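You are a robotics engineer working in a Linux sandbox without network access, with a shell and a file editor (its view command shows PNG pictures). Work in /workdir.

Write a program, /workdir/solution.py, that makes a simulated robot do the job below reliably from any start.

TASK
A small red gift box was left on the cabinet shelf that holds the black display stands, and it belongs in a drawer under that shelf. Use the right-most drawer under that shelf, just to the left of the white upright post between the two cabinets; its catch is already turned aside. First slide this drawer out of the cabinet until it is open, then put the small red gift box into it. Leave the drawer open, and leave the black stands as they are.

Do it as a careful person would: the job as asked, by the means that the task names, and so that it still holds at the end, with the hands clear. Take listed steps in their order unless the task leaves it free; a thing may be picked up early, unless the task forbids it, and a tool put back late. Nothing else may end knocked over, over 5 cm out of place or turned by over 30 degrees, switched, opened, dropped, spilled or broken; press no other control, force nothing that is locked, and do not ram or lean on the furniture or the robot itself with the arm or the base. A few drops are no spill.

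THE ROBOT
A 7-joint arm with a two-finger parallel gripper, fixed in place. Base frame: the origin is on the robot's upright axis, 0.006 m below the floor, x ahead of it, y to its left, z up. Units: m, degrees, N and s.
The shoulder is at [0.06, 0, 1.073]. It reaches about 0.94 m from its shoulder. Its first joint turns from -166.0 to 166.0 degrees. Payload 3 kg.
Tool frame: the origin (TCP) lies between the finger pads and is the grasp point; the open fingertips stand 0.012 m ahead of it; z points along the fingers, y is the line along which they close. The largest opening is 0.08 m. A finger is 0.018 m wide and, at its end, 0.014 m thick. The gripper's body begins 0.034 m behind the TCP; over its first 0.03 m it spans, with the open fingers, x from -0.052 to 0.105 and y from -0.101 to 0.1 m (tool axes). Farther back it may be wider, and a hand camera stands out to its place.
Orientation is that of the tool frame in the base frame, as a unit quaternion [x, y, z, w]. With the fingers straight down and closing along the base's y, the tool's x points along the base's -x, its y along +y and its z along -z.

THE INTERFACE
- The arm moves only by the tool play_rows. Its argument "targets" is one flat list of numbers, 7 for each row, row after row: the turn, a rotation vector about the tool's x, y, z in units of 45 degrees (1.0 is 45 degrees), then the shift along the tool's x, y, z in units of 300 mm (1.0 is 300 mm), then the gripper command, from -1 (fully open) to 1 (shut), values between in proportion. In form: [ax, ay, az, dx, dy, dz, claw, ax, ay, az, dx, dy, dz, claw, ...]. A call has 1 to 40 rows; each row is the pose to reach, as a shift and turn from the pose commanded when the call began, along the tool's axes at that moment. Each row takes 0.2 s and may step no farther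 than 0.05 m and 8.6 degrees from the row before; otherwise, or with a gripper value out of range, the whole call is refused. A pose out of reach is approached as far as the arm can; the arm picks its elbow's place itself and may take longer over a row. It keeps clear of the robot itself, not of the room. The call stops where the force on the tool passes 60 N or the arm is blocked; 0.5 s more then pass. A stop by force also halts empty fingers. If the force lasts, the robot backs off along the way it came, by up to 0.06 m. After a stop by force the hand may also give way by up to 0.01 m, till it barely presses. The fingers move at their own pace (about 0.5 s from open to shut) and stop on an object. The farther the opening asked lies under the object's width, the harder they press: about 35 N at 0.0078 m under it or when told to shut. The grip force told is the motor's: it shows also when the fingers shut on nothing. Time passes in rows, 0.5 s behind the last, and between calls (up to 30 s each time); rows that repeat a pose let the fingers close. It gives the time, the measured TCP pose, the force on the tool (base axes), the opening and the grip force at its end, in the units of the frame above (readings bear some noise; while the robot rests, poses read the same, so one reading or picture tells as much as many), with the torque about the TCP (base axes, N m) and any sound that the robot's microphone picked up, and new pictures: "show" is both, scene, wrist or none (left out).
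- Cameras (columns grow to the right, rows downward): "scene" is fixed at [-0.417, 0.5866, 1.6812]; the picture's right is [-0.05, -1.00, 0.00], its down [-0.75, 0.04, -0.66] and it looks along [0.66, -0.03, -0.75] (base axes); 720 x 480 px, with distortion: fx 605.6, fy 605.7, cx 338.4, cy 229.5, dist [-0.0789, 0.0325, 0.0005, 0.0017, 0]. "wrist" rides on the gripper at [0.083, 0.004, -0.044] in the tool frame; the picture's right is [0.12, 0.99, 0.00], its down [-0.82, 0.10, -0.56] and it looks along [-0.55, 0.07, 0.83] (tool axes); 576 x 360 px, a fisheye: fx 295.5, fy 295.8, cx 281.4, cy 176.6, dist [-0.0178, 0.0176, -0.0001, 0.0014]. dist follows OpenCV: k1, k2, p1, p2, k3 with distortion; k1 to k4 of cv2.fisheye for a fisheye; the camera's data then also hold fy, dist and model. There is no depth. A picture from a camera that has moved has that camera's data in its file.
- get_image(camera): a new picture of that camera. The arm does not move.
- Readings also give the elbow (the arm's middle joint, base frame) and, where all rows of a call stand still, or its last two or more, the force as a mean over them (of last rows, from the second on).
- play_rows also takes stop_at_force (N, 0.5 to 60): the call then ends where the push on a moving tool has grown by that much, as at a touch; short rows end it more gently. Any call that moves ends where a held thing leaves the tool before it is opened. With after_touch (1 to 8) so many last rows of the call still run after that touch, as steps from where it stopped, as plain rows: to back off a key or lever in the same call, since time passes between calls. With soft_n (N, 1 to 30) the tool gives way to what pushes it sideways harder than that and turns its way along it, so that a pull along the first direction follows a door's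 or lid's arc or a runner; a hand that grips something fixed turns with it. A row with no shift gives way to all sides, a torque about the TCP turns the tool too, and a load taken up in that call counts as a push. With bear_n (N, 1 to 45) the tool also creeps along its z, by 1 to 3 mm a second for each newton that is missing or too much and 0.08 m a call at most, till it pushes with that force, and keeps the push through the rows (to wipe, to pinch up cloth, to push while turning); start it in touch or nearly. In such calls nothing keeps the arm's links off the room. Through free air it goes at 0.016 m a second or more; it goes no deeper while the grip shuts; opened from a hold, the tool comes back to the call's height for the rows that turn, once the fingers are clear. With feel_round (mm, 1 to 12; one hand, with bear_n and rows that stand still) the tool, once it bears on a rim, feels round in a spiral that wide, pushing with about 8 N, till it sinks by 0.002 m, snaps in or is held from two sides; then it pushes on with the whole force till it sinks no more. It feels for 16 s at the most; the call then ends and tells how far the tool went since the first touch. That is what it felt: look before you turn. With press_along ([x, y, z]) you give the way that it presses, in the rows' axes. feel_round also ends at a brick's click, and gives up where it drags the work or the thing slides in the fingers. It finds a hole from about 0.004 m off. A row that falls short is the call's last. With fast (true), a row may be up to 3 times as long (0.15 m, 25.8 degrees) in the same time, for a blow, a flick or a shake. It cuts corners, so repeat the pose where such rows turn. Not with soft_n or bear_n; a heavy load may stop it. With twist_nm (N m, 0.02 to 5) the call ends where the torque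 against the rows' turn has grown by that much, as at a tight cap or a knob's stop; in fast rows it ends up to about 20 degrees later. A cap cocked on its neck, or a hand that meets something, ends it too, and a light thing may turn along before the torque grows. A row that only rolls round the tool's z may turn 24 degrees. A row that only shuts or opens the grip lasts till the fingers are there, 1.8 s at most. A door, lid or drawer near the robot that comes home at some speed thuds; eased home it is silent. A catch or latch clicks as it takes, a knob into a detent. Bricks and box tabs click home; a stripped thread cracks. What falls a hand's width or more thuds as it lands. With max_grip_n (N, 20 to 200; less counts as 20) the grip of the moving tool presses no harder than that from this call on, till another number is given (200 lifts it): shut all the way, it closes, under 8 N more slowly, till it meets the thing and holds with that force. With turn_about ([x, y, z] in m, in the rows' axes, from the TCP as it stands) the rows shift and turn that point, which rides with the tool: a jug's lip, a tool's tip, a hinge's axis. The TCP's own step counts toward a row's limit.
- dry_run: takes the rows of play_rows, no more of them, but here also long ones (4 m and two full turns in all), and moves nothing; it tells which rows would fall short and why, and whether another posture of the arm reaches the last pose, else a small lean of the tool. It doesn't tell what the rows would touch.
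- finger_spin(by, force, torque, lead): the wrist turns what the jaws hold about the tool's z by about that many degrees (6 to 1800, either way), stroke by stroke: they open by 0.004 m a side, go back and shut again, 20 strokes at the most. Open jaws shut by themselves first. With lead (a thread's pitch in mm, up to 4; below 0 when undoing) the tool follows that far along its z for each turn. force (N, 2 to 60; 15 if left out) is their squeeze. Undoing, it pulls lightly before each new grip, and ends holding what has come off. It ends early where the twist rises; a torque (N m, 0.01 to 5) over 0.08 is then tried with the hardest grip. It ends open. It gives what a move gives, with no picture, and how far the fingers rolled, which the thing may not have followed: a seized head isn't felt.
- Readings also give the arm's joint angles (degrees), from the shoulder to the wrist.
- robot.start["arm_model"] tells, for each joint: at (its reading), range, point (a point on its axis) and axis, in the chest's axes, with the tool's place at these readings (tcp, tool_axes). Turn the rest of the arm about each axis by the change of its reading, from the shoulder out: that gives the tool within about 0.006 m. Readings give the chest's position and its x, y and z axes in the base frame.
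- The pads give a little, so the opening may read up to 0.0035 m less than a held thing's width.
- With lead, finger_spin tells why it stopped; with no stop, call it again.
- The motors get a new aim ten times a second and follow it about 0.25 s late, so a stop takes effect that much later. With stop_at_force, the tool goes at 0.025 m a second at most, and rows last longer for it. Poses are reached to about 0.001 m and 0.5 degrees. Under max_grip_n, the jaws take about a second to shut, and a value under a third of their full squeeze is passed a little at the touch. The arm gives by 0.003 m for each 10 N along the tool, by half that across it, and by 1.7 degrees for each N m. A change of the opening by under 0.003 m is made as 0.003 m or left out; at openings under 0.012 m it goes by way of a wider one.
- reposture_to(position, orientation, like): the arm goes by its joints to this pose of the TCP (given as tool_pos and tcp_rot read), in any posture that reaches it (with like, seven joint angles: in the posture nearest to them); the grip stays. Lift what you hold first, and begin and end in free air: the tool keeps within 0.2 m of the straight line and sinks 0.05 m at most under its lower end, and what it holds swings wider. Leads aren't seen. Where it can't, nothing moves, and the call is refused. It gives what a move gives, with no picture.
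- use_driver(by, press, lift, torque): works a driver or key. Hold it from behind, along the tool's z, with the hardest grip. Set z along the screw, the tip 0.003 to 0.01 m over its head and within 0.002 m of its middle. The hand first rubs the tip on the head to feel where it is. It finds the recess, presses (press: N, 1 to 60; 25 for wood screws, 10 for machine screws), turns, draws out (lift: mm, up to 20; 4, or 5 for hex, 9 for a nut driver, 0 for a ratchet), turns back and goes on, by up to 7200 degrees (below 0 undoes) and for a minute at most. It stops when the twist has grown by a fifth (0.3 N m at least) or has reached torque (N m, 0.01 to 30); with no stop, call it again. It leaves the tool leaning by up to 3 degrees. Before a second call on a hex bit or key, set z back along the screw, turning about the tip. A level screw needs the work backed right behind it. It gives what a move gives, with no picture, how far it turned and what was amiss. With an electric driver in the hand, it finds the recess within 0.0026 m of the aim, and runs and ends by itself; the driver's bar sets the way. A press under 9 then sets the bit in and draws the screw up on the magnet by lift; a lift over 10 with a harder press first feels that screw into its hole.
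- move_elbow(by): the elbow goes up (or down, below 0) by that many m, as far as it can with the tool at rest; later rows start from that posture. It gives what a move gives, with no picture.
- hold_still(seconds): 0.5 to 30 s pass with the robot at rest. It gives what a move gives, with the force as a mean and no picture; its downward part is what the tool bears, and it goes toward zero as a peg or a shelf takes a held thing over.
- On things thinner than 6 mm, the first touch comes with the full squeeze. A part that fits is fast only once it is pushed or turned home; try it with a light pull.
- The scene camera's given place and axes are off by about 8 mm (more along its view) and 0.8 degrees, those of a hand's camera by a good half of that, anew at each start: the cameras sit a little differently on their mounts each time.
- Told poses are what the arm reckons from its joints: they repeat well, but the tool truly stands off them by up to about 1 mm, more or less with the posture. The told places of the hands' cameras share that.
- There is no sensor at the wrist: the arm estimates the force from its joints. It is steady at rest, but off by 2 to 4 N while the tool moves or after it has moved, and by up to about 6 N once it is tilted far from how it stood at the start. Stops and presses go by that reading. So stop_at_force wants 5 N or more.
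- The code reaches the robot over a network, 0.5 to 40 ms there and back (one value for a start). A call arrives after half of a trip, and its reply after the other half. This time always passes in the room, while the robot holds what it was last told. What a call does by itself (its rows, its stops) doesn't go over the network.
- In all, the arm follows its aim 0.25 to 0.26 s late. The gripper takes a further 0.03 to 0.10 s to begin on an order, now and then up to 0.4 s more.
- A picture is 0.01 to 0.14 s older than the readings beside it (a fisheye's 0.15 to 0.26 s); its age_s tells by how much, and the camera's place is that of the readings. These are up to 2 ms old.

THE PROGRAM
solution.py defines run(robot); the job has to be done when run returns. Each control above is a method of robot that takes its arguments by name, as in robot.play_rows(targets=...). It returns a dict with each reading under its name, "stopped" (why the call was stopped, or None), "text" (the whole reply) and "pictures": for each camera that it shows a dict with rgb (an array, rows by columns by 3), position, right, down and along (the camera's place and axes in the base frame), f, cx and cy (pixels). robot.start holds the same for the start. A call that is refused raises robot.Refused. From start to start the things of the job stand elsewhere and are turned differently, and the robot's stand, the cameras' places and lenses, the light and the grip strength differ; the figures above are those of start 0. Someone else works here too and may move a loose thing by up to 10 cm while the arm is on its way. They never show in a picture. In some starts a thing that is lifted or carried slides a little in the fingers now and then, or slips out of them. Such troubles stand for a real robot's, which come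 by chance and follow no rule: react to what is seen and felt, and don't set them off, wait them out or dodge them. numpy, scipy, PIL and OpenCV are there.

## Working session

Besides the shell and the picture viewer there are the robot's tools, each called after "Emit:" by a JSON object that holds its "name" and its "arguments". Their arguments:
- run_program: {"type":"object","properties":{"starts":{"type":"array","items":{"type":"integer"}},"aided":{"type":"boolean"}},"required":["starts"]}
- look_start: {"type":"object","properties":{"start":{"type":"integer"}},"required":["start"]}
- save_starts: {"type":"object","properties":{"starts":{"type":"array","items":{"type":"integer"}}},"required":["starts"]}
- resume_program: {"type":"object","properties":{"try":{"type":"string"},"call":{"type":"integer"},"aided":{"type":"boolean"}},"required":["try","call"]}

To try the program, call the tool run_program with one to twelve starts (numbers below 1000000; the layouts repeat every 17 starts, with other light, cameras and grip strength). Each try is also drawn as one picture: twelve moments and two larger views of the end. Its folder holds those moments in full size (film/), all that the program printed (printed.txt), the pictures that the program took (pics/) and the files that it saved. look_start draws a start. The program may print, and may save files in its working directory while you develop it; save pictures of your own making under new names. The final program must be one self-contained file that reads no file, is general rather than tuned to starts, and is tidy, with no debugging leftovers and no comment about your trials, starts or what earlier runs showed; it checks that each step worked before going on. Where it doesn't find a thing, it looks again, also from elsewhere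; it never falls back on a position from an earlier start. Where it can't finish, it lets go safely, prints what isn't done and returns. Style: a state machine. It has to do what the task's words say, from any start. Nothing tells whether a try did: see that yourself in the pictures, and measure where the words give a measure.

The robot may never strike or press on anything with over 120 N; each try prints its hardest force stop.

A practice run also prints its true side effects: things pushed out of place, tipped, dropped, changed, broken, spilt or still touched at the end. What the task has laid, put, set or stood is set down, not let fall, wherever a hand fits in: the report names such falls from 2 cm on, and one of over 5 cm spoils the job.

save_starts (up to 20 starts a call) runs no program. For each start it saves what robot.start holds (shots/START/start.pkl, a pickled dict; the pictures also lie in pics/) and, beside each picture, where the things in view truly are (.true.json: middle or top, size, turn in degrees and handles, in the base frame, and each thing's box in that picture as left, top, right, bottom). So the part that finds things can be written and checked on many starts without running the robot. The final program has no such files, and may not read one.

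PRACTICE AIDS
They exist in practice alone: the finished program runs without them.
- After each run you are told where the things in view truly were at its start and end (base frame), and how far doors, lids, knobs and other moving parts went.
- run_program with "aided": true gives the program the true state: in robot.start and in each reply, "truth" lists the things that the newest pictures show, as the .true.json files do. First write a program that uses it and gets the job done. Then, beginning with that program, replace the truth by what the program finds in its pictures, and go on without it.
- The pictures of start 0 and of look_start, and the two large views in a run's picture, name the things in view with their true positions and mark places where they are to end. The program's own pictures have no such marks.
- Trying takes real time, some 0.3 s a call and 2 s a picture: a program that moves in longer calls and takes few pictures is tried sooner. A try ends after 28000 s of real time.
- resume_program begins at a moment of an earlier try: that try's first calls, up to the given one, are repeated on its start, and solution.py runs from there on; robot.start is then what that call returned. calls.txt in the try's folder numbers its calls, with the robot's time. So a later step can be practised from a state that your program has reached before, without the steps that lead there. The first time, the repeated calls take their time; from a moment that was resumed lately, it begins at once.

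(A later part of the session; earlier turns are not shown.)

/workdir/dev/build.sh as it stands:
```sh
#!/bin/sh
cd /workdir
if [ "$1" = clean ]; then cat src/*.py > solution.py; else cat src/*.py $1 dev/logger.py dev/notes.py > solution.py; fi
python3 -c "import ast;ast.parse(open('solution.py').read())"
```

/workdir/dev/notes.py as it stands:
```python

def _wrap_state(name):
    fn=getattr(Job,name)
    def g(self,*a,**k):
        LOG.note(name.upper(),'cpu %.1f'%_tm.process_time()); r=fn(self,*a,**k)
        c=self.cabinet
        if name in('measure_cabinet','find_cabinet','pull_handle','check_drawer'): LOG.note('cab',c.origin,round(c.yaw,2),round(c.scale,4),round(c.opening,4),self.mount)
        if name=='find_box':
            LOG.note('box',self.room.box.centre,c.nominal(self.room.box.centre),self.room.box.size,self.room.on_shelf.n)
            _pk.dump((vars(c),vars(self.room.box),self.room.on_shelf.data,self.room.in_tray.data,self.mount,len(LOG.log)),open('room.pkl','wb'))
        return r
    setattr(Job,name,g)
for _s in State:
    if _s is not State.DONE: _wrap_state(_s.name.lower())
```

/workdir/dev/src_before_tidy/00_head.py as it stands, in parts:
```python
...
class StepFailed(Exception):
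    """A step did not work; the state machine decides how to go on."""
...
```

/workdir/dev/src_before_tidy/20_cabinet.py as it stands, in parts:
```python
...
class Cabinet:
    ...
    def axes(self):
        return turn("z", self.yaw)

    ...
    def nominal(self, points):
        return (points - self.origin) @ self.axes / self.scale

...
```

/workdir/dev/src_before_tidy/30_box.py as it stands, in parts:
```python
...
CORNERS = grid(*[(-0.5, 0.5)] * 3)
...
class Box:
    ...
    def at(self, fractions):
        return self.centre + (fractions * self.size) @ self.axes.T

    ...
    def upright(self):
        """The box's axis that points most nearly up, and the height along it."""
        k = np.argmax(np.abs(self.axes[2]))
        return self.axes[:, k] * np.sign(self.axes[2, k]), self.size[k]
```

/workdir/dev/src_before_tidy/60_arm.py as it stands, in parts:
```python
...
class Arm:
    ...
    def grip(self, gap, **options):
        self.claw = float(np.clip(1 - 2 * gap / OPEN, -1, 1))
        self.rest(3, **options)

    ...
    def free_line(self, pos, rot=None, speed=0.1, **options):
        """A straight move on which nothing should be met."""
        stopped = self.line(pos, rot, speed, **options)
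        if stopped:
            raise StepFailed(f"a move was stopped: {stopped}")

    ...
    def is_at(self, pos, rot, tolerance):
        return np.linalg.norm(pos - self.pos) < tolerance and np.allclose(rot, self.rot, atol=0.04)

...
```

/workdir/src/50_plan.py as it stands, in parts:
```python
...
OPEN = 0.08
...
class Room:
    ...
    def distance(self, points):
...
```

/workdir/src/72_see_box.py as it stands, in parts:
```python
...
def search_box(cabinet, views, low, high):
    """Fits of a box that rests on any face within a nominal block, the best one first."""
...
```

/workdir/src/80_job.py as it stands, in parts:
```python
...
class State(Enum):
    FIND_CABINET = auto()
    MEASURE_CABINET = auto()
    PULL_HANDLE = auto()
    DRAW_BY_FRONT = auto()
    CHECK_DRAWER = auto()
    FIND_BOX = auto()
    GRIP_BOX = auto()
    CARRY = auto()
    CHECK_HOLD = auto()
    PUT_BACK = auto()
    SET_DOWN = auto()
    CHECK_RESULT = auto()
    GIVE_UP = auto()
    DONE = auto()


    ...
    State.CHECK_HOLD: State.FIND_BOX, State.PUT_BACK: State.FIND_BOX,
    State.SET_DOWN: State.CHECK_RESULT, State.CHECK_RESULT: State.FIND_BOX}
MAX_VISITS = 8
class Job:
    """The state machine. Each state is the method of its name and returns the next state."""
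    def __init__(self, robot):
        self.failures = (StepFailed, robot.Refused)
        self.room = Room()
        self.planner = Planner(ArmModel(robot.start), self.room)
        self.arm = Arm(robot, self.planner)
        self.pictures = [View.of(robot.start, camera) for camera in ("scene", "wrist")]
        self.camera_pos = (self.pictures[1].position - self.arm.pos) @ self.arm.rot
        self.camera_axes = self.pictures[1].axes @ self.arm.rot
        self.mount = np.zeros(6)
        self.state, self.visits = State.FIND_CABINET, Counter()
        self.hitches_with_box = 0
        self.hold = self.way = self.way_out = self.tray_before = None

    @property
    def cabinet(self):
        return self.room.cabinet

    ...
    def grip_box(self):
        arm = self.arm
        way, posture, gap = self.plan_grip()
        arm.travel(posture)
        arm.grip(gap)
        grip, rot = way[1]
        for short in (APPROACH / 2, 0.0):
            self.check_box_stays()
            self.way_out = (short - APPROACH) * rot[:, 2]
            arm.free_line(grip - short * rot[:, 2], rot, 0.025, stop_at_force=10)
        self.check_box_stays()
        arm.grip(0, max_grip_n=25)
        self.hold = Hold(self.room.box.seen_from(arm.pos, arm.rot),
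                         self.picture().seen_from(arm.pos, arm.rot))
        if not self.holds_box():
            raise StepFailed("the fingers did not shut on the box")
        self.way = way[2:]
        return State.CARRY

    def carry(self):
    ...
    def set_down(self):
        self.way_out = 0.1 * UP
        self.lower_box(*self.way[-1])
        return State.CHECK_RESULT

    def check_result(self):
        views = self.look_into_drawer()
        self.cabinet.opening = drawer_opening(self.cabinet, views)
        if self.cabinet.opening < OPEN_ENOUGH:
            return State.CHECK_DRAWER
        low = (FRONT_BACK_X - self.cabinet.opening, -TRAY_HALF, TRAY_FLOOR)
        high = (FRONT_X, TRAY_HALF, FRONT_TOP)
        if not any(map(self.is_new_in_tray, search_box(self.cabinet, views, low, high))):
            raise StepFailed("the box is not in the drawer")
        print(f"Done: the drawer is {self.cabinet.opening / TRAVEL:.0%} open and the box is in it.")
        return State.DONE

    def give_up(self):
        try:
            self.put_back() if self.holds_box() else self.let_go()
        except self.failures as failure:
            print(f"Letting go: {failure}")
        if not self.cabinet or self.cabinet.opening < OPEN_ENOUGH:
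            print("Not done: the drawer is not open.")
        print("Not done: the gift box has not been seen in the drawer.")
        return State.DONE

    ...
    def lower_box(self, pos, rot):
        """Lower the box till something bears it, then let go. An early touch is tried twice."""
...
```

View /workdir/dev/m0.png

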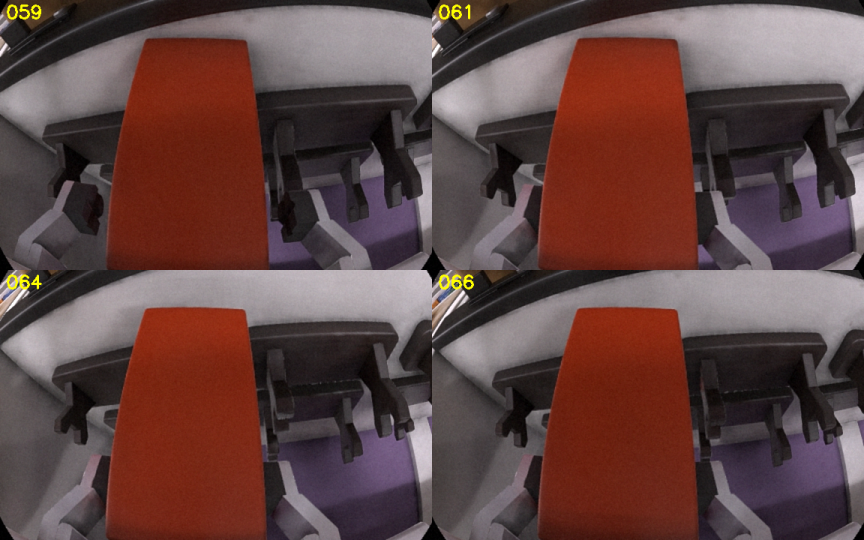

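```bash
cd /workdir && rm -rf dev/src_v25 && cp -r src dev/src_v25 && cat > /tmp/e.py <<'EOF'
def sub(f,a,b):
    p='src/'+f; s=open(p).read(); assert s.count(a)==1,(f,a,s.count(a)); open(p,'w').write(s.replace(a,b))
f='80_job.py'
sub(f,'''    CHECK_RESULT = auto()
''','''    CHECK_RESULT = auto()
    RETRIEVE_BOX = auto()
''')
sub(f,'''State.CHECK_RESULT: State.FIND_BOX}''','''State.CHECK_RESULT: State.FIND_BOX,
    State.RETRIEVE_BOX: State.CHECK_RESULT}''')
sub(f,'''        self.hitches_with_box = 0
''','''        self.hitches_with_box = 0
        self.box_set_down = self.box_in_drawer = False
''')
sub(f,'''        self.way = way[2:]
''','''        self.way = way[2:]
        self.box_set_down = self.box_in_drawer = False
''')
sub(f,'''        self.lower_box(*self.way[-1])
''','''        self.lower_box(*self.way[-1])
        self.box_set_down = True
''')
sub(f,'''        if not any(map(self.is_new_in_tray, search_box(self.cabinet, views, low, high))):
            raise StepFailed("the box is not in the drawer")
''','''        fit = next(filter(self.is_new_in_tray, search_box(self.cabinet, views, low, high)), None)
        if fit is None:
            raise StepFailed("the box is not in the drawer")
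        self.room.box, self.box_in_drawer = fit.thing, True
        if not self.box_set_down:
            print("The box has fallen into the drawer.")
            return State.RETRIEVE_BOX if self.visits[State.RETRIEVE_BOX] < 3 else State.GIVE_UP
''')
sub(f,'''    def give_up(self):
''','''    def retrieve_box(self):
        """Take up a fallen box, next to which nothing is taken to be higher than what it lies on."""
        box, things = self.room.box, self.room.in_tray.data
        kept = (box.distance(things) > 0.035) | (things[:, 2] < box.at(CORNERS)[:, 2].min())
        self.room.in_tray = cKDTree(things[kept])
        return self.grip_box()

    def give_up(self):
''')
sub(f,'''        print("Not done: the gift box has not been seen in the drawer.")
''','''        if self.box_in_drawer:
            print("Not done: the gift box lies in the drawer as it fell; it was not set down.")
        else:
            print("Not done: the gift box has not been seen in the drawer.")
''')
EOF
python3 /tmp/e.py && cat > dev/x_drop.py <<'EOF'

_ca=Job.carry
def _c(self):
    if self.visits[State.CARRY]==1:
        a=self.arm; *cs,(sp,sr)=self.way
        for p,r in cs[:-1]:
            if not a.is_at(p,r,.003): a.free_line(p,r,.06)
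        t=(self.cabinet.yaw*37.7)%1
        if t>.35: a.free_line(a.pos+min(1,t*1.2)*(cs[-1][0]-a.pos),None,.06)
        a.grip(OPEN); a.grip(0); raise StepFailed('let fall on purpose')
    return _ca(self)
Job.carry=_c
_rb=Job.retrieve_box
def _r(self):
    b=self.room.box; c=self.cabinet; print('fallen',b.centre,c.nominal(b.centre),'long',b.axes[:,b.size.argmax()]@c.axes,'up',b.upright()[0][2].round(2))
    _pk.dump((vars(c),vars(b),self.room.on_shelf.data,self.room.in_tray.data,self.mount,len(LOG.log)),open('fallen%d.pkl'%self.visits[self.state],'wb'))
    return _rb(self)
Job.retrieve_box=_r
EOF
sh dev/build.sh dev/x_drop.py
```

```text
(no output)
```

Emit:
{"name": "run_program", "arguments": {"starts": [134,139,143,146,152,159]}}

```text
start 134: the program ran to its end; ended at 161 s after 96 calls; force stops 0; side effects: red box was dropped, not set down; gift box was let fall 23 cm into its place; picture: runs/026_start134/film.png
truly, at the start (base frame, m): short cabinet fourth drawer middle [0.477, 0.641, 0.921], slid to 0.0 (shut 0.0, open 0.261); gift box middle [0.365, 0.642, 1.111], turned 26.0 degrees
truly, at the end (base frame, m): short cabinet fourth drawer middle [0.281, 0.47, 0.921], slid to 0.2603 (shut 0.0, open 0.261); gift box middle [0.322, 0.428, 0.911], turned 26.0 degrees; short cabinet fourth drawer top [0.3, 0.487, 0.885], turned -49.0 degrees; short cabinet fourth drawer catch middle [0.403, 0.519, 1.038], turned to 90.0 degrees (shut 0.0, open 90.0); leather purse middle [0.294, 0.556, 0.928], turned -47.0 degrees; leather purse middle [0.211, 0.484, 0.893], turned -49.0 degrees; display stand middle [0.478, 0.608, 1.101], turned -50.0 degrees; leather purse middle [0.291, 0.555, 0.911], turned -47.0 degrees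; leather purse middle [0.293, 0.554, 0.893], turned -48.0 degrees; display stand middle [0.353, 0.756, 1.101], turned -50.0 degrees; plate easel middle [0.489, 0.655, 1.446], turned -59.0 degrees; short cabinet third drawer catch middle [0.172, 0.784, 0.995], turned to -0.0 degrees (shut 0.0, open 90.0); brass wall plate middle [0.484, 0.652, 1.496], turned -59.0 degrees; bag of wadding middle [0.614, 0.407, 1.094]; display stand middle [0.552, 0.675, 1.101], turned -47.0 degrees
truly, parts that move: short cabinet fourth drawer slides from 0 (shut) to 261 (open) mm: 0 at the start, 0 to 261.1 on the way, 260.3 at the end; short cabinet fourth drawer catch turns from 0 (shut) to 90 (open) degrees: 90 at the start, 90 to 90 on the way, 90 at the end; short cabinet third drawer catch turns from 0 (shut) to 90 (open) degrees: -0 at the start, -0 to -0 on the way, -0 at the end; short cabinet third drawer slides from 0 (shut) to 261 (open) mm: 0 at the start, 0 to 0 on the way, 0 at the end; long cabinet first drawer catch turns from 0 (shut) to 90 (open) degrees: -0 at the start, -0 to -0 on the way, -0 at the end; long cabinet first drawer slides from 0 (shut) to 261 (open) mm: 0 at the start, 0 to 0 on the way, 0 at the end; short cabinet second glass door slides from 0 (shut) to 522 (open) mm: 446 at the start, 446 to 446 on the way, 446 at the end
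CARRY: let fall on purpose
FIND_BOX: no red box is on the shelf
The box has fallen into the drawer.
fallen [0.3215 0.4278 0.9119] [-0.1031 -0.0559 -0.0257] long [0.2439 0.9697 0.0097] up 1.0
RETRIEVE_BOX: the hand has no room to take the box and set it down
The box has fallen into the drawer.
fallen [0.3219 0.4279 0.9117] [-0.1027 -0.0562 -0.026 ] long [ 0.2457  0.9693 -0.0038] up 1.0
RETRIEVE_BOX: the hand has no room to take the box and set it down
The box has fallen into the drawer.
fallen [0.322  0.4274 0.9114] [-0.103  -0.0566 -0.0263] long [ 0.2543  0.9668 -0.0243] up 1.0
RETRIEVE_BOX: the hand has no room to take the box and set it down
The box has fallen into the drawer.
Not done: the gift box lies in the drawer as it fell; it was not set down.

start 139: the program ran to its end; ended at 222 s after 137 calls; force stops 0; side effects: red box was dropped, not set down; gift box was let fall 19 cm into its place; picture: runs/026_start139/film.png
truly, at the start (base frame, m): short cabinet fourth drawer middle [0.362, 0.787, 0.823], slid to 0.0 (shut 0.0, open 0.23); gift box middle [0.269, 0.758, 0.992], turned -157.0 degrees
truly, at the end (base frame, m): short cabinet fourth drawer middle [0.198, 0.626, 0.823], slid to 0.23 (shut 0.0, open 0.23); gift box middle [0.136, 0.641, 0.824], turned -114.0 degrees; short cabinet fourth drawer top [0.214, 0.642, 0.79], turned -46.0 degrees; short cabinet fourth drawer catch middle [0.303, 0.676, 0.926], turned to 90.0 degrees (shut 0.0, open 90.0); leather purse middle [0.205, 0.702, 0.828], turned -44.0 degrees; display stand middle [0.378, 0.74, 0.981], turned -46.0 degrees; leather purse middle [0.139, 0.631, 0.798], turned -45.0 degrees; leather purse middle [0.202, 0.7, 0.813], turned -44.0 degrees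; display stand middle [0.257, 0.872, 0.981], turned -47.0 degrees; plate easel middle [0.372, 0.8, 1.285], turned -56.0 degrees; leather purse middle [0.204, 0.701, 0.798], turned -44.0 degrees; short cabinet third drawer catch middle [0.086, 0.897, 0.888], turned to -0.0 degrees (shut 0.0, open 90.0); bag of wadding middle [0.495, 0.589, 0.975]; display stand middle [0.438, 0.804, 0.981], turned -44.0 degrees; display stand middle [0.319, 0.931, 0.981], turned -49.0 degrees; display stand middle [0.144, 0.985, 0.981], turned -47.0 degrees
truly, parts that move: short cabinet fourth drawer slides from 0 (shut) to 230 (open) mm: 0 at the start, 0 to 230.3 on the way, 230 at the end; short cabinet fourth drawer catch turns from 0 (shut) to 90 (open) degrees: 90 at the start, 90 to 90 on the way, 90 at the end; short cabinet third drawer catch turns from 0 (shut) to 90 (open) degrees: -0 at the start, -0 to -0 on the way, -0 at the end; short cabinet third drawer slides from 0 (shut) to 230 (open) mm: 0 at the start, 0 to 0 on the way, 0 at the end; long cabinet first drawer catch turns from 0 (shut) to 90 (open) degrees: -0 at the start, -0 to -0 on the way, -0 at the end; long cabinet first drawer slides from 0 (shut) to 230 (open) mm: 0 at the start, 0 to 0 on the way, 0 at the end
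CARRY: let fall on purpose
FIND_BOX: no red box is on the shelf
The box has fallen into the drawer.
fallen [0.1434 0.6463 0.8266] [-0.1351  0.0579 -0.0133] long [-0.9978  0.0609  0.0277] up 1.0
RETRIEVE_BOX: the box is no longer where it was
The box has fallen into the drawer.
fallen [0.1377 0.6403 0.8291] [-0.1442  0.0576 -0.0107] long [-0.9965  0.0797 -0.0233] up 0.99
RETRIEVE_BOX: the box is no longer where it was
The box has fallen into the drawer.
fallen [0.1412 0.638  0.8403] [-0.1433  0.0529  0.0016] long [ 0.9945 -0.0818  0.0659] up 0.99
RETRIEVE_BOX: the box is no longer where it was
The box has fallen into the drawer.
Not done: the gift box lies in the drawer as it fell; it was not set down.

start 143: the program ran to its end; ended at 149 s after 92 calls; force stops 0; side effects: red box was dropped, not set down; gift box was let fall 23 cm into its place; picture: runs/026_start143/film.png
truly, at the start (base frame, m): short cabinet fourth drawer middle [0.232, 0.777, 0.903], slid to 0.0 (shut 0.0, open 0.258); gift box middle [0.112, 0.691, 1.093], turned 64.0 degrees
truly, at the end (base frame, m): short cabinet fourth drawer middle [0.212, 0.521, 0.903], slid to 0.2571 (shut 0.0, open 0.258); gift box middle [0.272, 0.494, 0.893], turned 28.0 degrees; short cabinet fourth drawer top [0.214, 0.546, 0.868], turned -5.0 degrees; short cabinet fourth drawer catch middle [0.264, 0.639, 1.019], turned to 90.0 degrees (shut 0.0, open 90.0); leather purse middle [0.162, 0.591, 0.91], turned -2.0 degrees; leather purse middle [0.153, 0.482, 0.876], turned -4.0 degrees; display stand middle [0.177, 0.76, 1.084], turned -5.0 degrees; leather purse middle [0.16, 0.587, 0.893], turned -3.0 degrees; leather purse middle [0.162, 0.588, 0.876], turned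 -3.0 degrees; plate easel middle [0.23, 0.795, 1.421], turned -15.0 degrees; display stand middle [-0.013, 0.776, 1.084], turned 0.0 degrees; short cabinet third drawer catch middle [-0.082, 0.667, 0.976], turned to -0.0 degrees (shut 0.0, open 90.0); bag of wadding middle [0.49, 0.707, 1.074]; brass wall plate middle [0.229, 0.79, 1.471], turned -15.0 degrees; display stand middle [0.184, 0.86, 1.084], turned -1.0 degrees
truly, parts that move: short cabinet fourth drawer slides from 0 (shut) to 258 (open) mm: 0 at the start, 0 to 257.9 on the way, 257.1 at the end; short cabinet fourth drawer catch turns from 0 (shut) to 90 (open) degrees: 90 at the start, 90 to 90 on the way, 90 at the end; short cabinet third drawer catch turns from 0 (shut) to 90 (open) degrees: -0 at the start, -0 to -0 on the way, -0 at the end; short cabinet third drawer slides from 0 (shut) to 258 (open) mm: 0 at the start, 0 to 0 on the way, 0 at the end; long cabinet first drawer catch turns from 0 (shut) to 90 (open) degrees: -0 at the start, -0 to -0 on the way, -0 at the end; long cabinet first drawer slides from 0 (shut) to 258 (open) mm: 0 at the start, 0 to 0 on the way, 0 at the end
CARRY: let fall on purpose
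FIND_BOX: no red box is on the shelf
The box has fallen into the drawer.
fallen [0.2728 0.4932 0.8948] [-0.1279 -0.0619 -0.0259] long [0.8354 0.5497 0.0085] up 1.0
RETRIEVE_BOX: the hand has no room to take the box and set it down
The box has fallen into the drawer.
fallen [0.2725 0.4931 0.8952] [-0.1281 -0.0616 -0.0256] long [ 0.8415  0.5401 -0.0108] up 1.0
RETRIEVE_BOX: the hand has no room to take the box and set it down
The box has fallen into the drawer.
fallen [0.2706 0.4917 0.9008] [-0.1297 -0.0599 -0.02  ] long [0.8425 0.5385 0.0165] up 1.0
RETRIEVE_BOX: the hand has no room to take the box and set it down
The box has fallen into the drawer.
Not done: the gift box lies in the drawer as it fell; it was not set down.

start 146: the program ran to its end; ended at 230 s after 129 calls; force stops 0; side effects: red box was dropped, not set down; gift box was let fall 20 cm into its place; picture: runs/026_start146/film.png
truly, at the start (base frame, m): short cabinet fourth drawer middle [0.418, 0.783, 0.846], slid to 0.0 (shut 0.0, open 0.237); gift box middle [0.303, 0.768, 1.02], turned 171.0 degrees
truly, at the end (base frame, m): short cabinet fourth drawer middle [0.254, 0.612, 0.846], slid to 0.2365 (shut 0.0, open 0.237); gift box middle [0.25, 0.585, 0.851], turned 158.0 degrees; short cabinet fourth drawer top [0.271, 0.629, 0.813], turned -44.0 degrees; short cabinet fourth drawer catch middle [0.361, 0.666, 0.952], turned to 90.0 degrees (shut 0.0, open 90.0); display stand middle [0.421, 0.75, 1.008], turned -40.0 degrees; leather purse middle [0.274, 0.708, 0.852], turned -37.0 degrees; leather purse middle [0.189, 0.619, 0.821], turned -43.0 degrees; leather purse middle [0.259, 0.695, 0.836], turned -39.0 degrees; display stand middle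 [0.298, 0.875, 1.008], turned -45.0 degrees; leather purse middle [0.259, 0.689, 0.821], turned -42.0 degrees; plate easel middle [0.427, 0.797, 1.322], turned -54.0 degrees; short cabinet third drawer catch middle [0.131, 0.887, 0.913], turned to -0.0 degrees (shut 0.0, open 90.0); brass wall plate middle [0.423, 0.794, 1.367], turned -54.0 degrees; display stand middle [0.487, 0.814, 1.008], turned -45.0 degrees; bag of wadding middle [0.561, 0.583, 1.003]; display stand middle [0.356, 0.942, 1.008], turned -47.0 degrees
truly, parts that move: short cabinet fourth drawer slides from 0 (shut) to 237 (open) mm: 0 at the start, 0 to 236.8 on the way, 236.5 at the end; short cabinet fourth drawer catch turns from 0 (shut) to 90 (open) degrees: 90 at the start, 90 to 90 on the way, 90 at the end; short cabinet third drawer catch turns from 0 (shut) to 90 (open) degrees: -0 at the start, -0 to -0 on the way, -0 at the end; short cabinet third drawer slides from 0 (shut) to 237 (open) mm: 0 at the start, 0 to 0 on the way, 0 at the end; long cabinet first drawer catch turns from 0 (shut) to 90 (open) degrees: -0 at the start, -0 to -0 on the way, -0 at the end; long cabinet first drawer slides from 0 (shut) to 237 (open) mm: 0 at the start, 0 to 0 on the way, 0 at the end
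CARRY: let fall on purpose
FIND_BOX: no red box is on the shelf
The box has fallen into the drawer.
fallen [0.2518 0.5851 0.841 ] [-0.1296 -0.0172 -0.022 ] long [-0.8986 -0.4375  0.0325] up 0.97
RETRIEVE_BOX: the box is no longer where it was
The box has fallen into the drawer.
fallen [0.2478 0.5853 0.8509] [-0.1323 -0.0142 -0.0115] long [-0.8699 -0.4767 -0.1265] up 0.96
RETRIEVE_BOX: the box is no longer where it was
The box has fallen into the drawer.
fallen [0.2514 0.5867 0.8431] [-0.1287 -0.0159 -0.0199] long [-0.894  -0.4478 -0.0153] up 0.97
RETRIEVE_BOX: the box is no longer where it was
The box has fallen into the drawer.
Not done: the gift box lies in the drawer as it fell; it was not set down.

start 152: the program ran to its end; ended at 138 s after 92 calls; force stops 0; side effects: red box was dropped, not set down; gift box was let fall 22 cm into its place; picture: runs/026_start152/film.png
truly, at the start (base frame, m): short cabinet fourth drawer middle [0.892, -0.374, 0.821], slid to 0.0 (shut 0.0, open 0.233); gift box middle [0.785, -0.213, 0.992], turned 19.0 degrees
truly, at the end (base frame, m): short cabinet fourth drawer middle [0.662, -0.398, 0.821], slid to 0.2322 (shut 0.0, open 0.233); gift box middle [0.695, -0.453, 0.807], turned 119.0 degrees; short cabinet fourth drawer top [0.685, -0.396, 0.789], turned -84.0 degrees; short cabinet fourth drawer catch middle [0.776, -0.425, 0.925], turned to 90.0 degrees (shut 0.0, open 90.0); leather purse middle [0.716, -0.336, 0.827], turned -84.0 degrees; display stand middle [0.888, -0.368, 0.982], turned -95.0 degrees; leather purse middle [0.713, -0.336, 0.812], turned -84.0 degrees; leather purse middle [0.617, -0.353, 0.796], turned -84.0 degrees; leather purse middle [0.713, -0.343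, 0.796], turned -83.0 degrees; plate easel middle [0.908, -0.369, 1.288], turned -94.0 degrees; display stand middle [0.878, -0.189, 0.982], turned -79.0 degrees; bag of wadding middle [0.873, -0.614, 0.975]; short cabinet third drawer catch middle [0.743, -0.114, 0.887], turned to -0.0 degrees (shut 0.0, open 90.0); brass wall plate middle [0.904, -0.369, 1.333], turned -94.0 degrees; display stand middle [0.985, -0.358, 0.982], turned -87.0 degrees; display stand middle [0.968, -0.183, 0.982], turned -78.0 degrees
truly, parts that move: short cabinet fourth drawer slides from 0 (shut) to 233 (open) mm: 0 at the start, 0 to 232.6 on the way, 232.2 at the end; short cabinet fourth drawer catch turns from 0 (shut) to 90 (open) degrees: 90 at the start, 90 to 90 on the way, 90 at the end; short cabinet third drawer catch turns from 0 (shut) to 90 (open) degrees: -0 at the start, -0 to -0 on the way, -0 at the end; short cabinet third drawer slides from 0 (shut) to 233 (open) mm: 0 at the start, 0 to 0 on the way, 0 at the end; long cabinet first drawer catch turns from 0 (shut) to 90 (open) degrees: -0 at the start, -0 to -0 on the way, -0 at the end; long cabinet first drawer slides from 0 (shut) to 233 (open) mm: 0 at the start, 0 to 0 on the way, 0 at the end; short cabinet second glass door slides from 0 (shut) to 465 (open) mm: 428.3 at the start, 428.3 to 428.3 on the way, 428.3 at the end
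CARRY: let fall on purpose
FIND_BOX: no red box is on the shelf
The box has fallen into the drawer.
fallen [ 0.6953 -0.4545  0.8068] [-0.0777 -0.0621 -0.0312] long [-0.1158  0.9932 -0.0156] up 1.0
RETRIEVE_BOX: the hand has no room to take the box and set it down
The box has fallen into the drawer.
fallen [ 0.695  -0.4541  0.8076] [-0.0779 -0.0618 -0.0305] long [-0.1196  0.9928  0.0007] up 1.0
RETRIEVE_BOX: the hand has no room to take the box and set it down
The box has fallen into the drawer.
fallen [ 0.6949 -0.4541  0.8072] [-0.0779 -0.0619 -0.031 ] long [-0.123   0.9923 -0.0145] up 1.0
RETRIEVE_BOX: the hand has no room to take the box and set it down
The box has fallen into the drawer.
Not done: the gift box lies in the drawer as it fell; it was not set down.

start 159: the program ran to its end; ended at 160 s after 96 calls; force stops 0; side effects: red box was dropped, not set down; gift box was let fall 23 cm into its place; picture: runs/026_start159/film.png
truly, at the start (base frame, m): short cabinet fourth drawer middle [0.531, -0.618, 0.917], slid to 0.0 (shut 0.0, open 0.261); gift box middle [0.522, -0.513, 1.107], turned 165.0 degrees; short cabinet fourth drawer catch middle [0.398, -0.565, 1.034], turned to 90.0 degrees (shut 0.0, open 90.0)
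truly, at the end (base frame, m): short cabinet fourth drawer middle [0.33, -0.454, 0.917], slid to 0.2596 (shut 0.0, open 0.261); gift box middle [0.349, -0.547, 0.907], turned 140.0 degrees; short cabinet fourth drawer top [0.35, -0.47, 0.881], turned -129.0 degrees; short cabinet fourth drawer catch middle [0.398, -0.565, 1.034], turned to 90.0 degrees (shut 0.0, open 90.0); paper tube middle [0.609, -0.391, 1.172], turned 27.0 degrees; leather purse middle [0.42, -0.447, 0.924], turned -128.0 degrees; leather purse middle [0.331, -0.383, 0.89], turned -129.0 degrees; leather purse middle [0.415, -0.449, 0.907], turned -127.0 degrees; plate easel middle [0.547, -0.627, 1.441], turned -139.0 degrees; leather purse middle [0.414, -0.452, 0.89], turned -128.0 degrees; display stand middle [0.553, -0.622, 1.098], turned -130.0 degrees; brass wall plate middle [0.544, -0.623, 1.491], turned -139.0 degrees; display stand middle [0.675, -0.477, 1.098], turned -130.0 degrees; short cabinet third drawer catch middle [0.62, -0.293, 0.991], turned to -0.0 degrees (shut 0.0, open 90.0); bag of wadding middle [0.325, -0.793, 1.09]
truly, parts that move: short cabinet fourth drawer slides from 0 (shut) to 261 (open) mm: 0 at the start, 0 to 260.6 on the way, 259.6 at the end; short cabinet fourth drawer catch turns from 0 (shut) to 90 (open) degrees: 90 at the start, 90 to 90 on the way, 90 at the end; short cabinet third drawer catch turns from 0 (shut) to 90 (open) degrees: -0 at the start, -0 to -0 on the way, -0 at the end; short cabinet third drawer slides from 0 (shut) to 261 (open) mm: 0 at the start, 0 to 0 on the way, 0 at the end; long cabinet first drawer catch turns from 0 (shut) to 90 (open) degrees: -0 at the start, -0 to -0 on the way, -0 at the end; long cabinet first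 drawer slides from 0 (shut) to 261 (open) mm: 0 at the start, 0 to 0 on the way, 0 at the end
CARRY: let fall on purpose
FIND_BOX: no red box is on the shelf
The box has fallen into the drawer.
fallen [ 0.3482 -0.5452  0.9105] [-0.0372 -0.0575 -0.0258] long [0.0149 0.9999 0.0051] up 1.0
RETRIEVE_BOX: the hand has no room to take the box and set it down
The box has fallen into the drawer.
fallen [ 0.3482 -0.5445  0.911 ] [-0.0375 -0.0571 -0.0252] long [0.0098 0.9999 0.0137] up 1.0
RETRIEVE_BOX: the hand has no room to take the box and set it down
The box has fallen into the drawer.
fallen [ 0.3485 -0.5449  0.9104] [-0.0371 -0.0572 -0.0258] long [0.0107 0.9998 0.0142] up 1.0
RETRIEVE_BOX: the hand has no room to take the box and set it down
The box has fallen into the drawer.
Not done: the gift box lies in the drawer as it fell; it was not set down.
```

```bash
cd /workdir && cat dev/build.sh && wc -l src/* && diff -r src dev/src_v25; cat src/80_job*
```

```text
#!/bin/sh
cd /workdir
if [ "$1" = clean ]; then cat src/*.py > solution.py; else cat src/*.py $1 dev/logger.py dev/notes.py > solution.py; fi
python3 -c "import ast;ast.parse(open('solution.py').read())"
   64 src/00_head.py
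  134 src/10_camera.py
   69 src/20_cabinet.py
   33 src/30_box.py
  108 src/40_kin.py
  366 src/50_plan.py
   94 src/60_arm.py
  150 src/70_see_cabinet.py
   69 src/72_see_box.py
   81 src/73_see_hold.py
   66 src/74_see_clutter.py
  385 src/80_job.py
 1619 total
diff -r src/80_job.py dev/src_v25/80_job.py
24d23
<     RETRIEVE_BOX = auto()
36,37c35
<     State.SET_DOWN: State.CHECK_RESULT, State.CHECK_RESULT: State.FIND_BOX,
<     State.RETRIEVE_BOX: State.CHECK_RESULT}
---
>     State.SET_DOWN: State.CHECK_RESULT, State.CHECK_RESULT: State.FIND_BOX}
55d52
<         self.box_set_down = self.box_in_drawer = False
179d175
<         self.box_set_down = self.box_in_drawer = False
216d211
<         self.box_set_down = True
226,227c221
<         fit = next(filter(self.is_new_in_tray, search_box(self.cabinet, views, low, high)), None)
<         if fit is None:
---
>         if not any(map(self.is_new_in_tray, search_box(self.cabinet, views, low, high))):
229,232d222
<         self.room.box, self.box_in_drawer = fit.thing, True
<         if not self.box_set_down:
<             print("The box has fallen into the drawer.")
<             return State.RETRIEVE_BOX if self.visits[State.RETRIEVE_BOX] < 3 else State.GIVE_UP
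236,242d225
<     def retrieve_box(self):
<         """Take up a fallen box, next to which nothing is taken to be higher than what it lies on."""
<         box, things = self.room.box, self.room.in_tray.data
<         kept = (box.distance(things) > 0.035) | (things[:, 2] < box.at(CORNERS)[:, 2].min())
<         self.room.in_tray = cKDTree(things[kept])
<         return self.grip_box()
< 
250,253c233
<         if self.box_in_drawer:
<             print("Not done: the gift box lies in the drawer as it fell; it was not set down.")
<         else:
<             print("Not done: the gift box has not been seen in the drawer.")
---
>         print("Not done: the gift box has not been seen in the drawer.")
# ------------------------------------------------------------------------------ the job

FULLY_OPEN = 0.96 * TRAVEL
OPEN_ENOUGH = 0.8 * TRAVEL

# From the roomiest to the tightest: the space to keep out of besides what the pictures
# show, the opening of the jaws, and whether cramped grips will do.
WAYS_TO_GRIP = ((STANDS, OPEN, False), ((), OPEN, True), ((), 0.068, True), ((), 0.06, True))


class State(Enum):
    FIND_CABINET = auto()
    MEASURE_CABINET = auto()
    PULL_HANDLE = auto()
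    DRAW_BY_FRONT = auto()
    CHECK_DRAWER = auto()
    FIND_BOX = auto()
    GRIP_BOX = auto()
    CARRY = auto()
    CHECK_HOLD = auto()
    PUT_BACK = auto()
    SET_DOWN = auto()
    CHECK_RESULT = auto()
    RETRIEVE_BOX = auto()
    GIVE_UP = auto()
    DONE = auto()


# Where to go on when a state fails with an empty hand.
AFTER_FAILURE = {
    State.FIND_CABINET: State.FIND_CABINET, State.MEASURE_CABINET: State.FIND_CABINET,
    State.PULL_HANDLE: State.CHECK_DRAWER, State.DRAW_BY_FRONT: State.CHECK_DRAWER,
    State.CHECK_DRAWER: State.CHECK_DRAWER, State.FIND_BOX: State.CHECK_RESULT,
    State.GRIP_BOX: State.FIND_BOX, State.CARRY: State.FIND_BOX,
    State.CHECK_HOLD: State.FIND_BOX, State.PUT_BACK: State.FIND_BOX,
    State.SET_DOWN: State.CHECK_RESULT, State.CHECK_RESULT: State.FIND_BOX,
    State.RETRIEVE_BOX: State.CHECK_RESULT}
MAX_VISITS = 8


class Job:
    """The state machine. Each state is the method of its name and returns the next state."""

    def __init__(self, robot):
        self.failures = (StepFailed, robot.Refused)
        self.room = Room()
        self.planner = Planner(ArmModel(robot.start), self.room)
        self.arm = Arm(robot, self.planner)
        self.pictures = [View.of(robot.start, camera) for camera in ("scene", "wrist")]
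        self.camera_pos = (self.pictures[1].position - self.arm.pos) @ self.arm.rot
        self.camera_axes = self.pictures[1].axes @ self.arm.rot
        self.mount = np.zeros(6)
        self.state, self.visits = State.FIND_CABINET, Counter()
        self.hitches_with_box = 0
        self.box_set_down = self.box_in_drawer = False
        self.hold = self.way = self.way_out = self.tray_before = None

    @property
    def cabinet(self):
        return self.room.cabinet

    def run(self):
        while self.state is not State.DONE:
            self.visits[self.state] += 1
            if self.visits[self.state] > MAX_VISITS:
                self.state = State.GIVE_UP
            try:
                self.state = getattr(self, self.state.name.lower())()
            except self.failures as failure:
                print(f"{self.state.name}: {failure}")
                self.state = self.recover()

    def recover(self):
        if self.holds_box():
            self.hitches_with_box += 1
            return State.CHECK_HOLD if self.hitches_with_box % 2 else State.PUT_BACK
        try:
            self.let_go()
            self.arm.ease_off()
        except self.failures as failure:
            print(f"Drawing back: {failure}")
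        return AFTER_FAILURE[self.state]

    # ---- states

    def find_cabinet(self):
        attempt = self.visits[self.state] - 1
        if attempt:
            if not self.cabinet or attempt > 1:
                self.look_around(attempt)
            self.pictures = [self.arm.picture("scene"), self.arm.picture()]
        fit = search_cabinet(self.pictures)
        if fit.agreement < 0.6 or fit.merit < 70:
            raise StepFailed("the cabinet is not in the pictures")
        self.room.cabinet, self.room.doubt = fit.thing, 0.015
        return State.MEASURE_CABINET

    def measure_cabinet(self):
        if self.look((-0.30, 0.05, 0.32), (0.03, 0.05, 0.08)).newest_agreement < 0.75:
            raise StepFailed("this is not the drawer beside the post")
        self.look_at_front()
        self.room.doubt = 0.0
        self.cabinet.opening = drawer_opening(self.cabinet, self.newest(3))
        return State.PULL_HANDLE if self.cabinet.opening < FULLY_OPEN else State.CHECK_DRAWER

    def pull_handle(self):
        arm = self.arm
        planned_for = self.cabinet.origin
        _, (handle, rot), (end, _), (clear, _) = self.begin(handle_pulls(self.room))
        self.add_picture()
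        handle, end, clear = np.array([handle, end, clear]) + self.cabinet.origin - planned_for
        arm.grip(HANDLE_GAP)
        self.way_out = clear - end
        arm.free_line(handle - 0.025 * rot[:, 2], rot)
        arm.free_line(handle, rot, 0.02, stop_at_force=10)
        arm.grip(0, max_grip_n=200, soft_n=12)
        arm.rest()
        if abs(arm.gap - HANDLE_THICKNESS * self.cabinet.scale) > 0.005:
            raise StepFailed("the fingers did not shut on the handle")
        self.draw_out(np.linalg.norm(end - handle), soft_n=12)
        self.let_go()
        return State.CHECK_DRAWER

    def draw_by_front(self):
        arm = self.arm
        _, (behind, rot), *_ = self.begin(front_pulls(self.room))
        arm.grip(0.02)
        self.way_out = 0.07 * UP
        arm.free_line(behind, rot, 0.025, stop_at_force=10)
        arm.free_line(behind - 0.016 * self.cabinet.axes[:, 0], rot, 0.02)
        self.draw_out((TRAVEL - self.cabinet.opening) * self.cabinet.scale)
        arm.free_line(arm.pos + 0.009 * self.cabinet.axes[:, 0])
        self.let_go()
        return State.CHECK_DRAWER

    def check_drawer(self):
        views = self.look_at_front() if self.cabinet.opening < 0.08 else self.look_into_drawer()
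        opening = self.cabinet.opening = drawer_opening(self.cabinet, views)
        if opening < (FULLY_OPEN if self.visits[self.state] < 4 else OPEN_ENOUGH):
            handle_tried = self.visits[State.PULL_HANDLE] > self.visits[State.DRAW_BY_FRONT]
            return State.DRAW_BY_FRONT if handle_tried and opening > 0.1 else State.PULL_HANDLE
        self.room.in_tray = cKDTree(things_in_tray(self.cabinet, views))
        if not self.visits[State.CARRY]:
            self.tray_before = replace(self.cabinet), views
        return State.FIND_BOX

    def find_box(self):
        self.room.box = None
        self.room.assumed = WHOLE_SHELF if self.room.on_shelf is None else BOX_HIGH
        (first, rot), (last, _) = self.aim((-0.21, 0.0, 0.33), (0.07, 0.0, 0.21), (0, 0.2, 0))
        views = []
        for pos in np.linspace(first, last, 6):
            self.arm.free_line(pos, rot)
            views.append(self.picture())
        fits = search_box(self.cabinet, views, (0, -0.14, SHELF_Z), (0.26, 0.45, SHELF_Z + 0.11))
        if not fits:
            raise StepFailed("no red box is on the shelf")
        self.room.box = fits[0].thing
        self.room.on_shelf = cKDTree(things_on_shelf(self.cabinet, self.room.box, views))
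        return State.GRIP_BOX

    def grip_box(self):
        arm = self.arm
        way, posture, gap = self.plan_grip()
        arm.travel(posture)
        arm.grip(gap)
        grip, rot = way[1]
        for short in (APPROACH / 2, 0.0):
            self.check_box_stays()
            self.way_out = (short - APPROACH) * rot[:, 2]
            arm.free_line(grip - short * rot[:, 2], rot, 0.025, stop_at_force=10)
        self.check_box_stays()
        arm.grip(0, max_grip_n=25)
        self.hold = Hold(self.room.box.seen_from(arm.pos, arm.rot),
                         self.picture().seen_from(arm.pos, arm.rot))
        if not self.holds_box():
            raise StepFailed("the fingers did not shut on the box")
        self.way = way[2:]
        self.box_set_down = self.box_in_drawer = False
        return State.CARRY

    def carry(self):
        arm = self.arm
        *corners, (spot, spot_rot) = self.way
        for pos, rot in corners + [(spot + 0.03 * UP, spot_rot)]:
            if arm.is_at(pos, rot, 0.003):
                continue
            if pos[2] < arm.pos[2] - 0.01:
                self.way_out = 0.08 * UP
            arm.free_line(pos, rot, 0.06)
            if self.box_has_slid():
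                return State.CHECK_HOLD
        return State.SET_DOWN

    def check_hold(self):
        arm = self.arm
        self.box_has_slid()
        by_the_shelf = self.cabinet.nominal(arm.pos)[0] > -0.06
        if self.hold.shallow and by_the_shelf and self.visits[State.PUT_BACK] < 3:
            return State.PUT_BACK
        self.way = self.onward(ways_into_drawer(self.room, arm.pos, arm.rot, self.hold.box, 10))
        return State.CARRY

    def put_back(self):
        arm = self.arm
        *corners, spot = self.onward(ways_onto_shelf(self.room, arm.pos, arm.rot, self.hold.box))
        for pos, rot in corners:
            arm.free_line(pos, rot, 0.05)
            self.way_out = -APPROACH * rot[:, 2]
        self.lower_box(*spot)
        return State.FIND_BOX

    def set_down(self):
        self.way_out = 0.1 * UP
        self.lower_box(*self.way[-1])
        self.box_set_down = True
        return State.CHECK_RESULT

    def check_result(self):
        views = self.look_into_drawer()
        self.cabinet.opening = drawer_opening(self.cabinet, views)
        if self.cabinet.opening < OPEN_ENOUGH:
            return State.CHECK_DRAWER
        low = (FRONT_BACK_X - self.cabinet.opening, -TRAY_HALF, TRAY_FLOOR)
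        high = (FRONT_X, TRAY_HALF, FRONT_TOP)
        fit = next(filter(self.is_new_in_tray, search_box(self.cabinet, views, low, high)), None)
        if fit is None:
            raise StepFailed("the box is not in the drawer")
        self.room.box, self.box_in_drawer = fit.thing, True
        if not self.box_set_down:
            print("The box has fallen into the drawer.")
            return State.RETRIEVE_BOX if self.visits[State.RETRIEVE_BOX] < 3 else State.GIVE_UP
        print(f"Done: the drawer is {self.cabinet.opening / TRAVEL:.0%} open and the box is in it.")
        return State.DONE

    def retrieve_box(self):
        """Take up a fallen box, next to which nothing is taken to be higher than what it lies on."""
        box, things = self.room.box, self.room.in_tray.data
        kept = (box.distance(things) > 0.035) | (things[:, 2] < box.at(CORNERS)[:, 2].min())
        self.room.in_tray = cKDTree(things[kept])
        return self.grip_box()

    def give_up(self):
        try:
            self.put_back() if self.holds_box() else self.let_go()
        except self.failures as failure:
            print(f"Letting go: {failure}")
        if not self.cabinet or self.cabinet.opening < OPEN_ENOUGH:
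            print("Not done: the drawer is not open.")
        if self.box_in_drawer:
            print("Not done: the gift box lies in the drawer as it fell; it was not set down.")
        else:
            print("Not done: the gift box has not been seen in the drawer.")
        return State.DONE

    # ---- looking

    def picture(self):
        return self.arm.picture().remounted(self.mount)

    def newest(self, count):
        return [view.remounted(self.mount) for view in self.pictures[-count:]]

    def add_picture(self):
        """Take a picture, and with it refine the cabinet and the camera's mounting."""
        self.pictures = self.pictures[:8] + self.pictures[8:][-3:] + [self.arm.picture()]
        fit = fit_cabinet(self.cabinet, self.pictures)
        self.room.cabinet, self.mount = fit.thing, fit.mounts["wrist"]
        return fit

    def aim(self, eye, target, sweep=(0, 0, 0)):
        """Bring the camera to a nominal place, or near it when the state is being repeated."""
        if self.visits[self.state] > 1:
            eye = eye + self.planner.random.uniform(-0.03, 0.03, 3)
        at = self.cabinet.at
        return self.begin(view_paths(self.room, at(eye), at(target), at(sweep) - at((0, 0, 0)),
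                                     self.camera_pos, self.camera_axes))

    def look(self, eye, target):
        self.aim(eye, target)
        return self.add_picture()

    def look_at_front(self):
        self.look((-0.19, 0.17, 0.17), (0.03, 0.05, 0.06))
        self.look((-0.19, -0.10, 0.15), (0.03, 0.02, 0.06))
        return self.newest(2)

    def look_into_drawer(self):
        self.look((-0.18, -0.06, 0.33), (-0.08, -0.02, 0.02))
        self.look((-0.25, 0.07, 0.34), (-0.09, 0.0, 0.02))
        return self.newest(2)

    def look_around(self, attempt):
        """Hold the hand close to the robot, with the camera looking out in another direction."""
        shoulder = self.planner.model.shoulder
        away = self.arm.pos - shoulder
        bearing = np.degrees(np.arctan2(away[1], away[0])) + 35 * (attempt - 1) * (-1) ** attempt
        pos = shoulder + grid((0.30, 0.34), (0,), (0.15, 0.22)) @ turn("z", bearing).T
        rot = np.tile(tool_axes(bearing, 90), (len(pos), 1, 1, 1))
        self.begin((pos[:, None], rot, np.arange(len(pos), dtype=float)))

    def check_box_stays(self):
        fit = fit_box(self.room.box, [self.picture()], 0.004, 0.03)
        if fit.agreement < 0.45 or np.linalg.norm(fit.thing.centre - self.room.box.centre) > 0.01:
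            raise StepFailed("the box is no longer where it was")

    def is_new_in_tray(self, fit):
        """Tell the box from red things that lay in the drawer all along."""
        cabinet, views = self.tray_before
        shift = cabinet.in_drawer((0, 0, 0)) - self.cabinet.in_drawer((0, 0, 0))
        before = fit_box(fit.thing.moved(shift, np.eye(3)), views, 0.001, 0.01)
        return before.agreement < fit.agreement - 0.3

    def holds_box(self):
        if self.hold and self.arm.squeeze < 5:
            self.arm.grip(0)
        return bool(self.hold) and self.arm.gap > 0.7 * BOX_SIZE[0]

    def box_has_slid(self):
        view, pos, rot = self.picture(), self.arm.pos, self.arm.rot
        if not self.holds_box():
            raise StepFailed("the box has left the fingers")
        hidden = self.cabinet.hides(self.hold.box.moved(pos, rot).at(CORNERS), view.position).any()
        slid = not hidden and self.hold.follow(view.seen_from(pos, rot), -UP @ rot)
        if slid:
            print("The box has slid in the fingers.")
        return slid

    # ---- handling

    def begin(self, paths):
        """Choose among candidate paths and travel to the start of the chosen one."""
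        way, posture = self.planner.choose(*paths, self.arm.q)
        self.arm.travel(posture)
        return way

    def onward(self, paths):
        """The poses ahead on the best of the paths that start where the arm is."""
        return self.planner.choose(*paths, self.arm.q, seeds=1)[0][1:]

    def plan_grip(self):
        for assumed, gap, cramped in WAYS_TO_GRIP:
            self.room.assumed = assumed
            with suppress(StepFailed):
                paths = pick_and_place(self.planner, self.arm.q, gap, cramped)
                return *self.planner.choose(*paths, self.arm.q, seeds=30), gap
        raise StepFailed("the hand has no room to take the box and set it down")

    def draw_out(self, distance, **options):
        """Pull the drawer outward, and ease it up to its stop if that is where it is going."""
        arm, cabinet = self.arm, self.cabinet
        start, out = arm.pos, -cabinet.axes[:, 0]
        to_stop = cabinet.opening + distance / cabinet.scale > FULLY_OPEN
        try:
            arm.free_line(start + max(0, distance - 0.01 * to_stop) * out, speed=0.05, **options)
            if to_stop:
                arm.line(arm.pos + 0.018 * out, speed=0.01, stop_at_force=10)
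                arm.line(arm.pos - 0.003 * out, speed=0.02)
        finally:
            cabinet.opening = min(TRAVEL, cabinet.opening + (arm.pos - start) @ out / cabinet.scale)

    def lower_box(self, pos, rot):
        """Lower the box till something bears it, then let go. An early touch is tried twice."""
        arm, touch = self.arm, np.inf
        for _ in range(4):
            arm.line(pos - 0.03 * UP, rot, 0.01, stop_at_force=6)
            if arm.pos[2] < pos[2] + 0.006 or abs(arm.pos[2] - touch) < 0.003:
                break
            touch = arm.pos[2]
            arm.free_line(arm.pos + 0.006 * UP, rot, 0.02)
        self.room.box = self.hold.box.moved(arm.pos, arm.rot)
        self.let_go()

    def let_go(self):
        """Open the fingers a little, draw the hand back, then open them fully."""
        arm, way_out = self.arm, self.way_out
        self.hold = self.way_out = None
        if way_out is not None:
            arm.grip(min(OPEN, arm.gap + 0.022))
            arm.line(arm.pos + way_out, speed=0.06)
        arm.grip(OPEN)


def run(robot):
    Job(robot).run()
```

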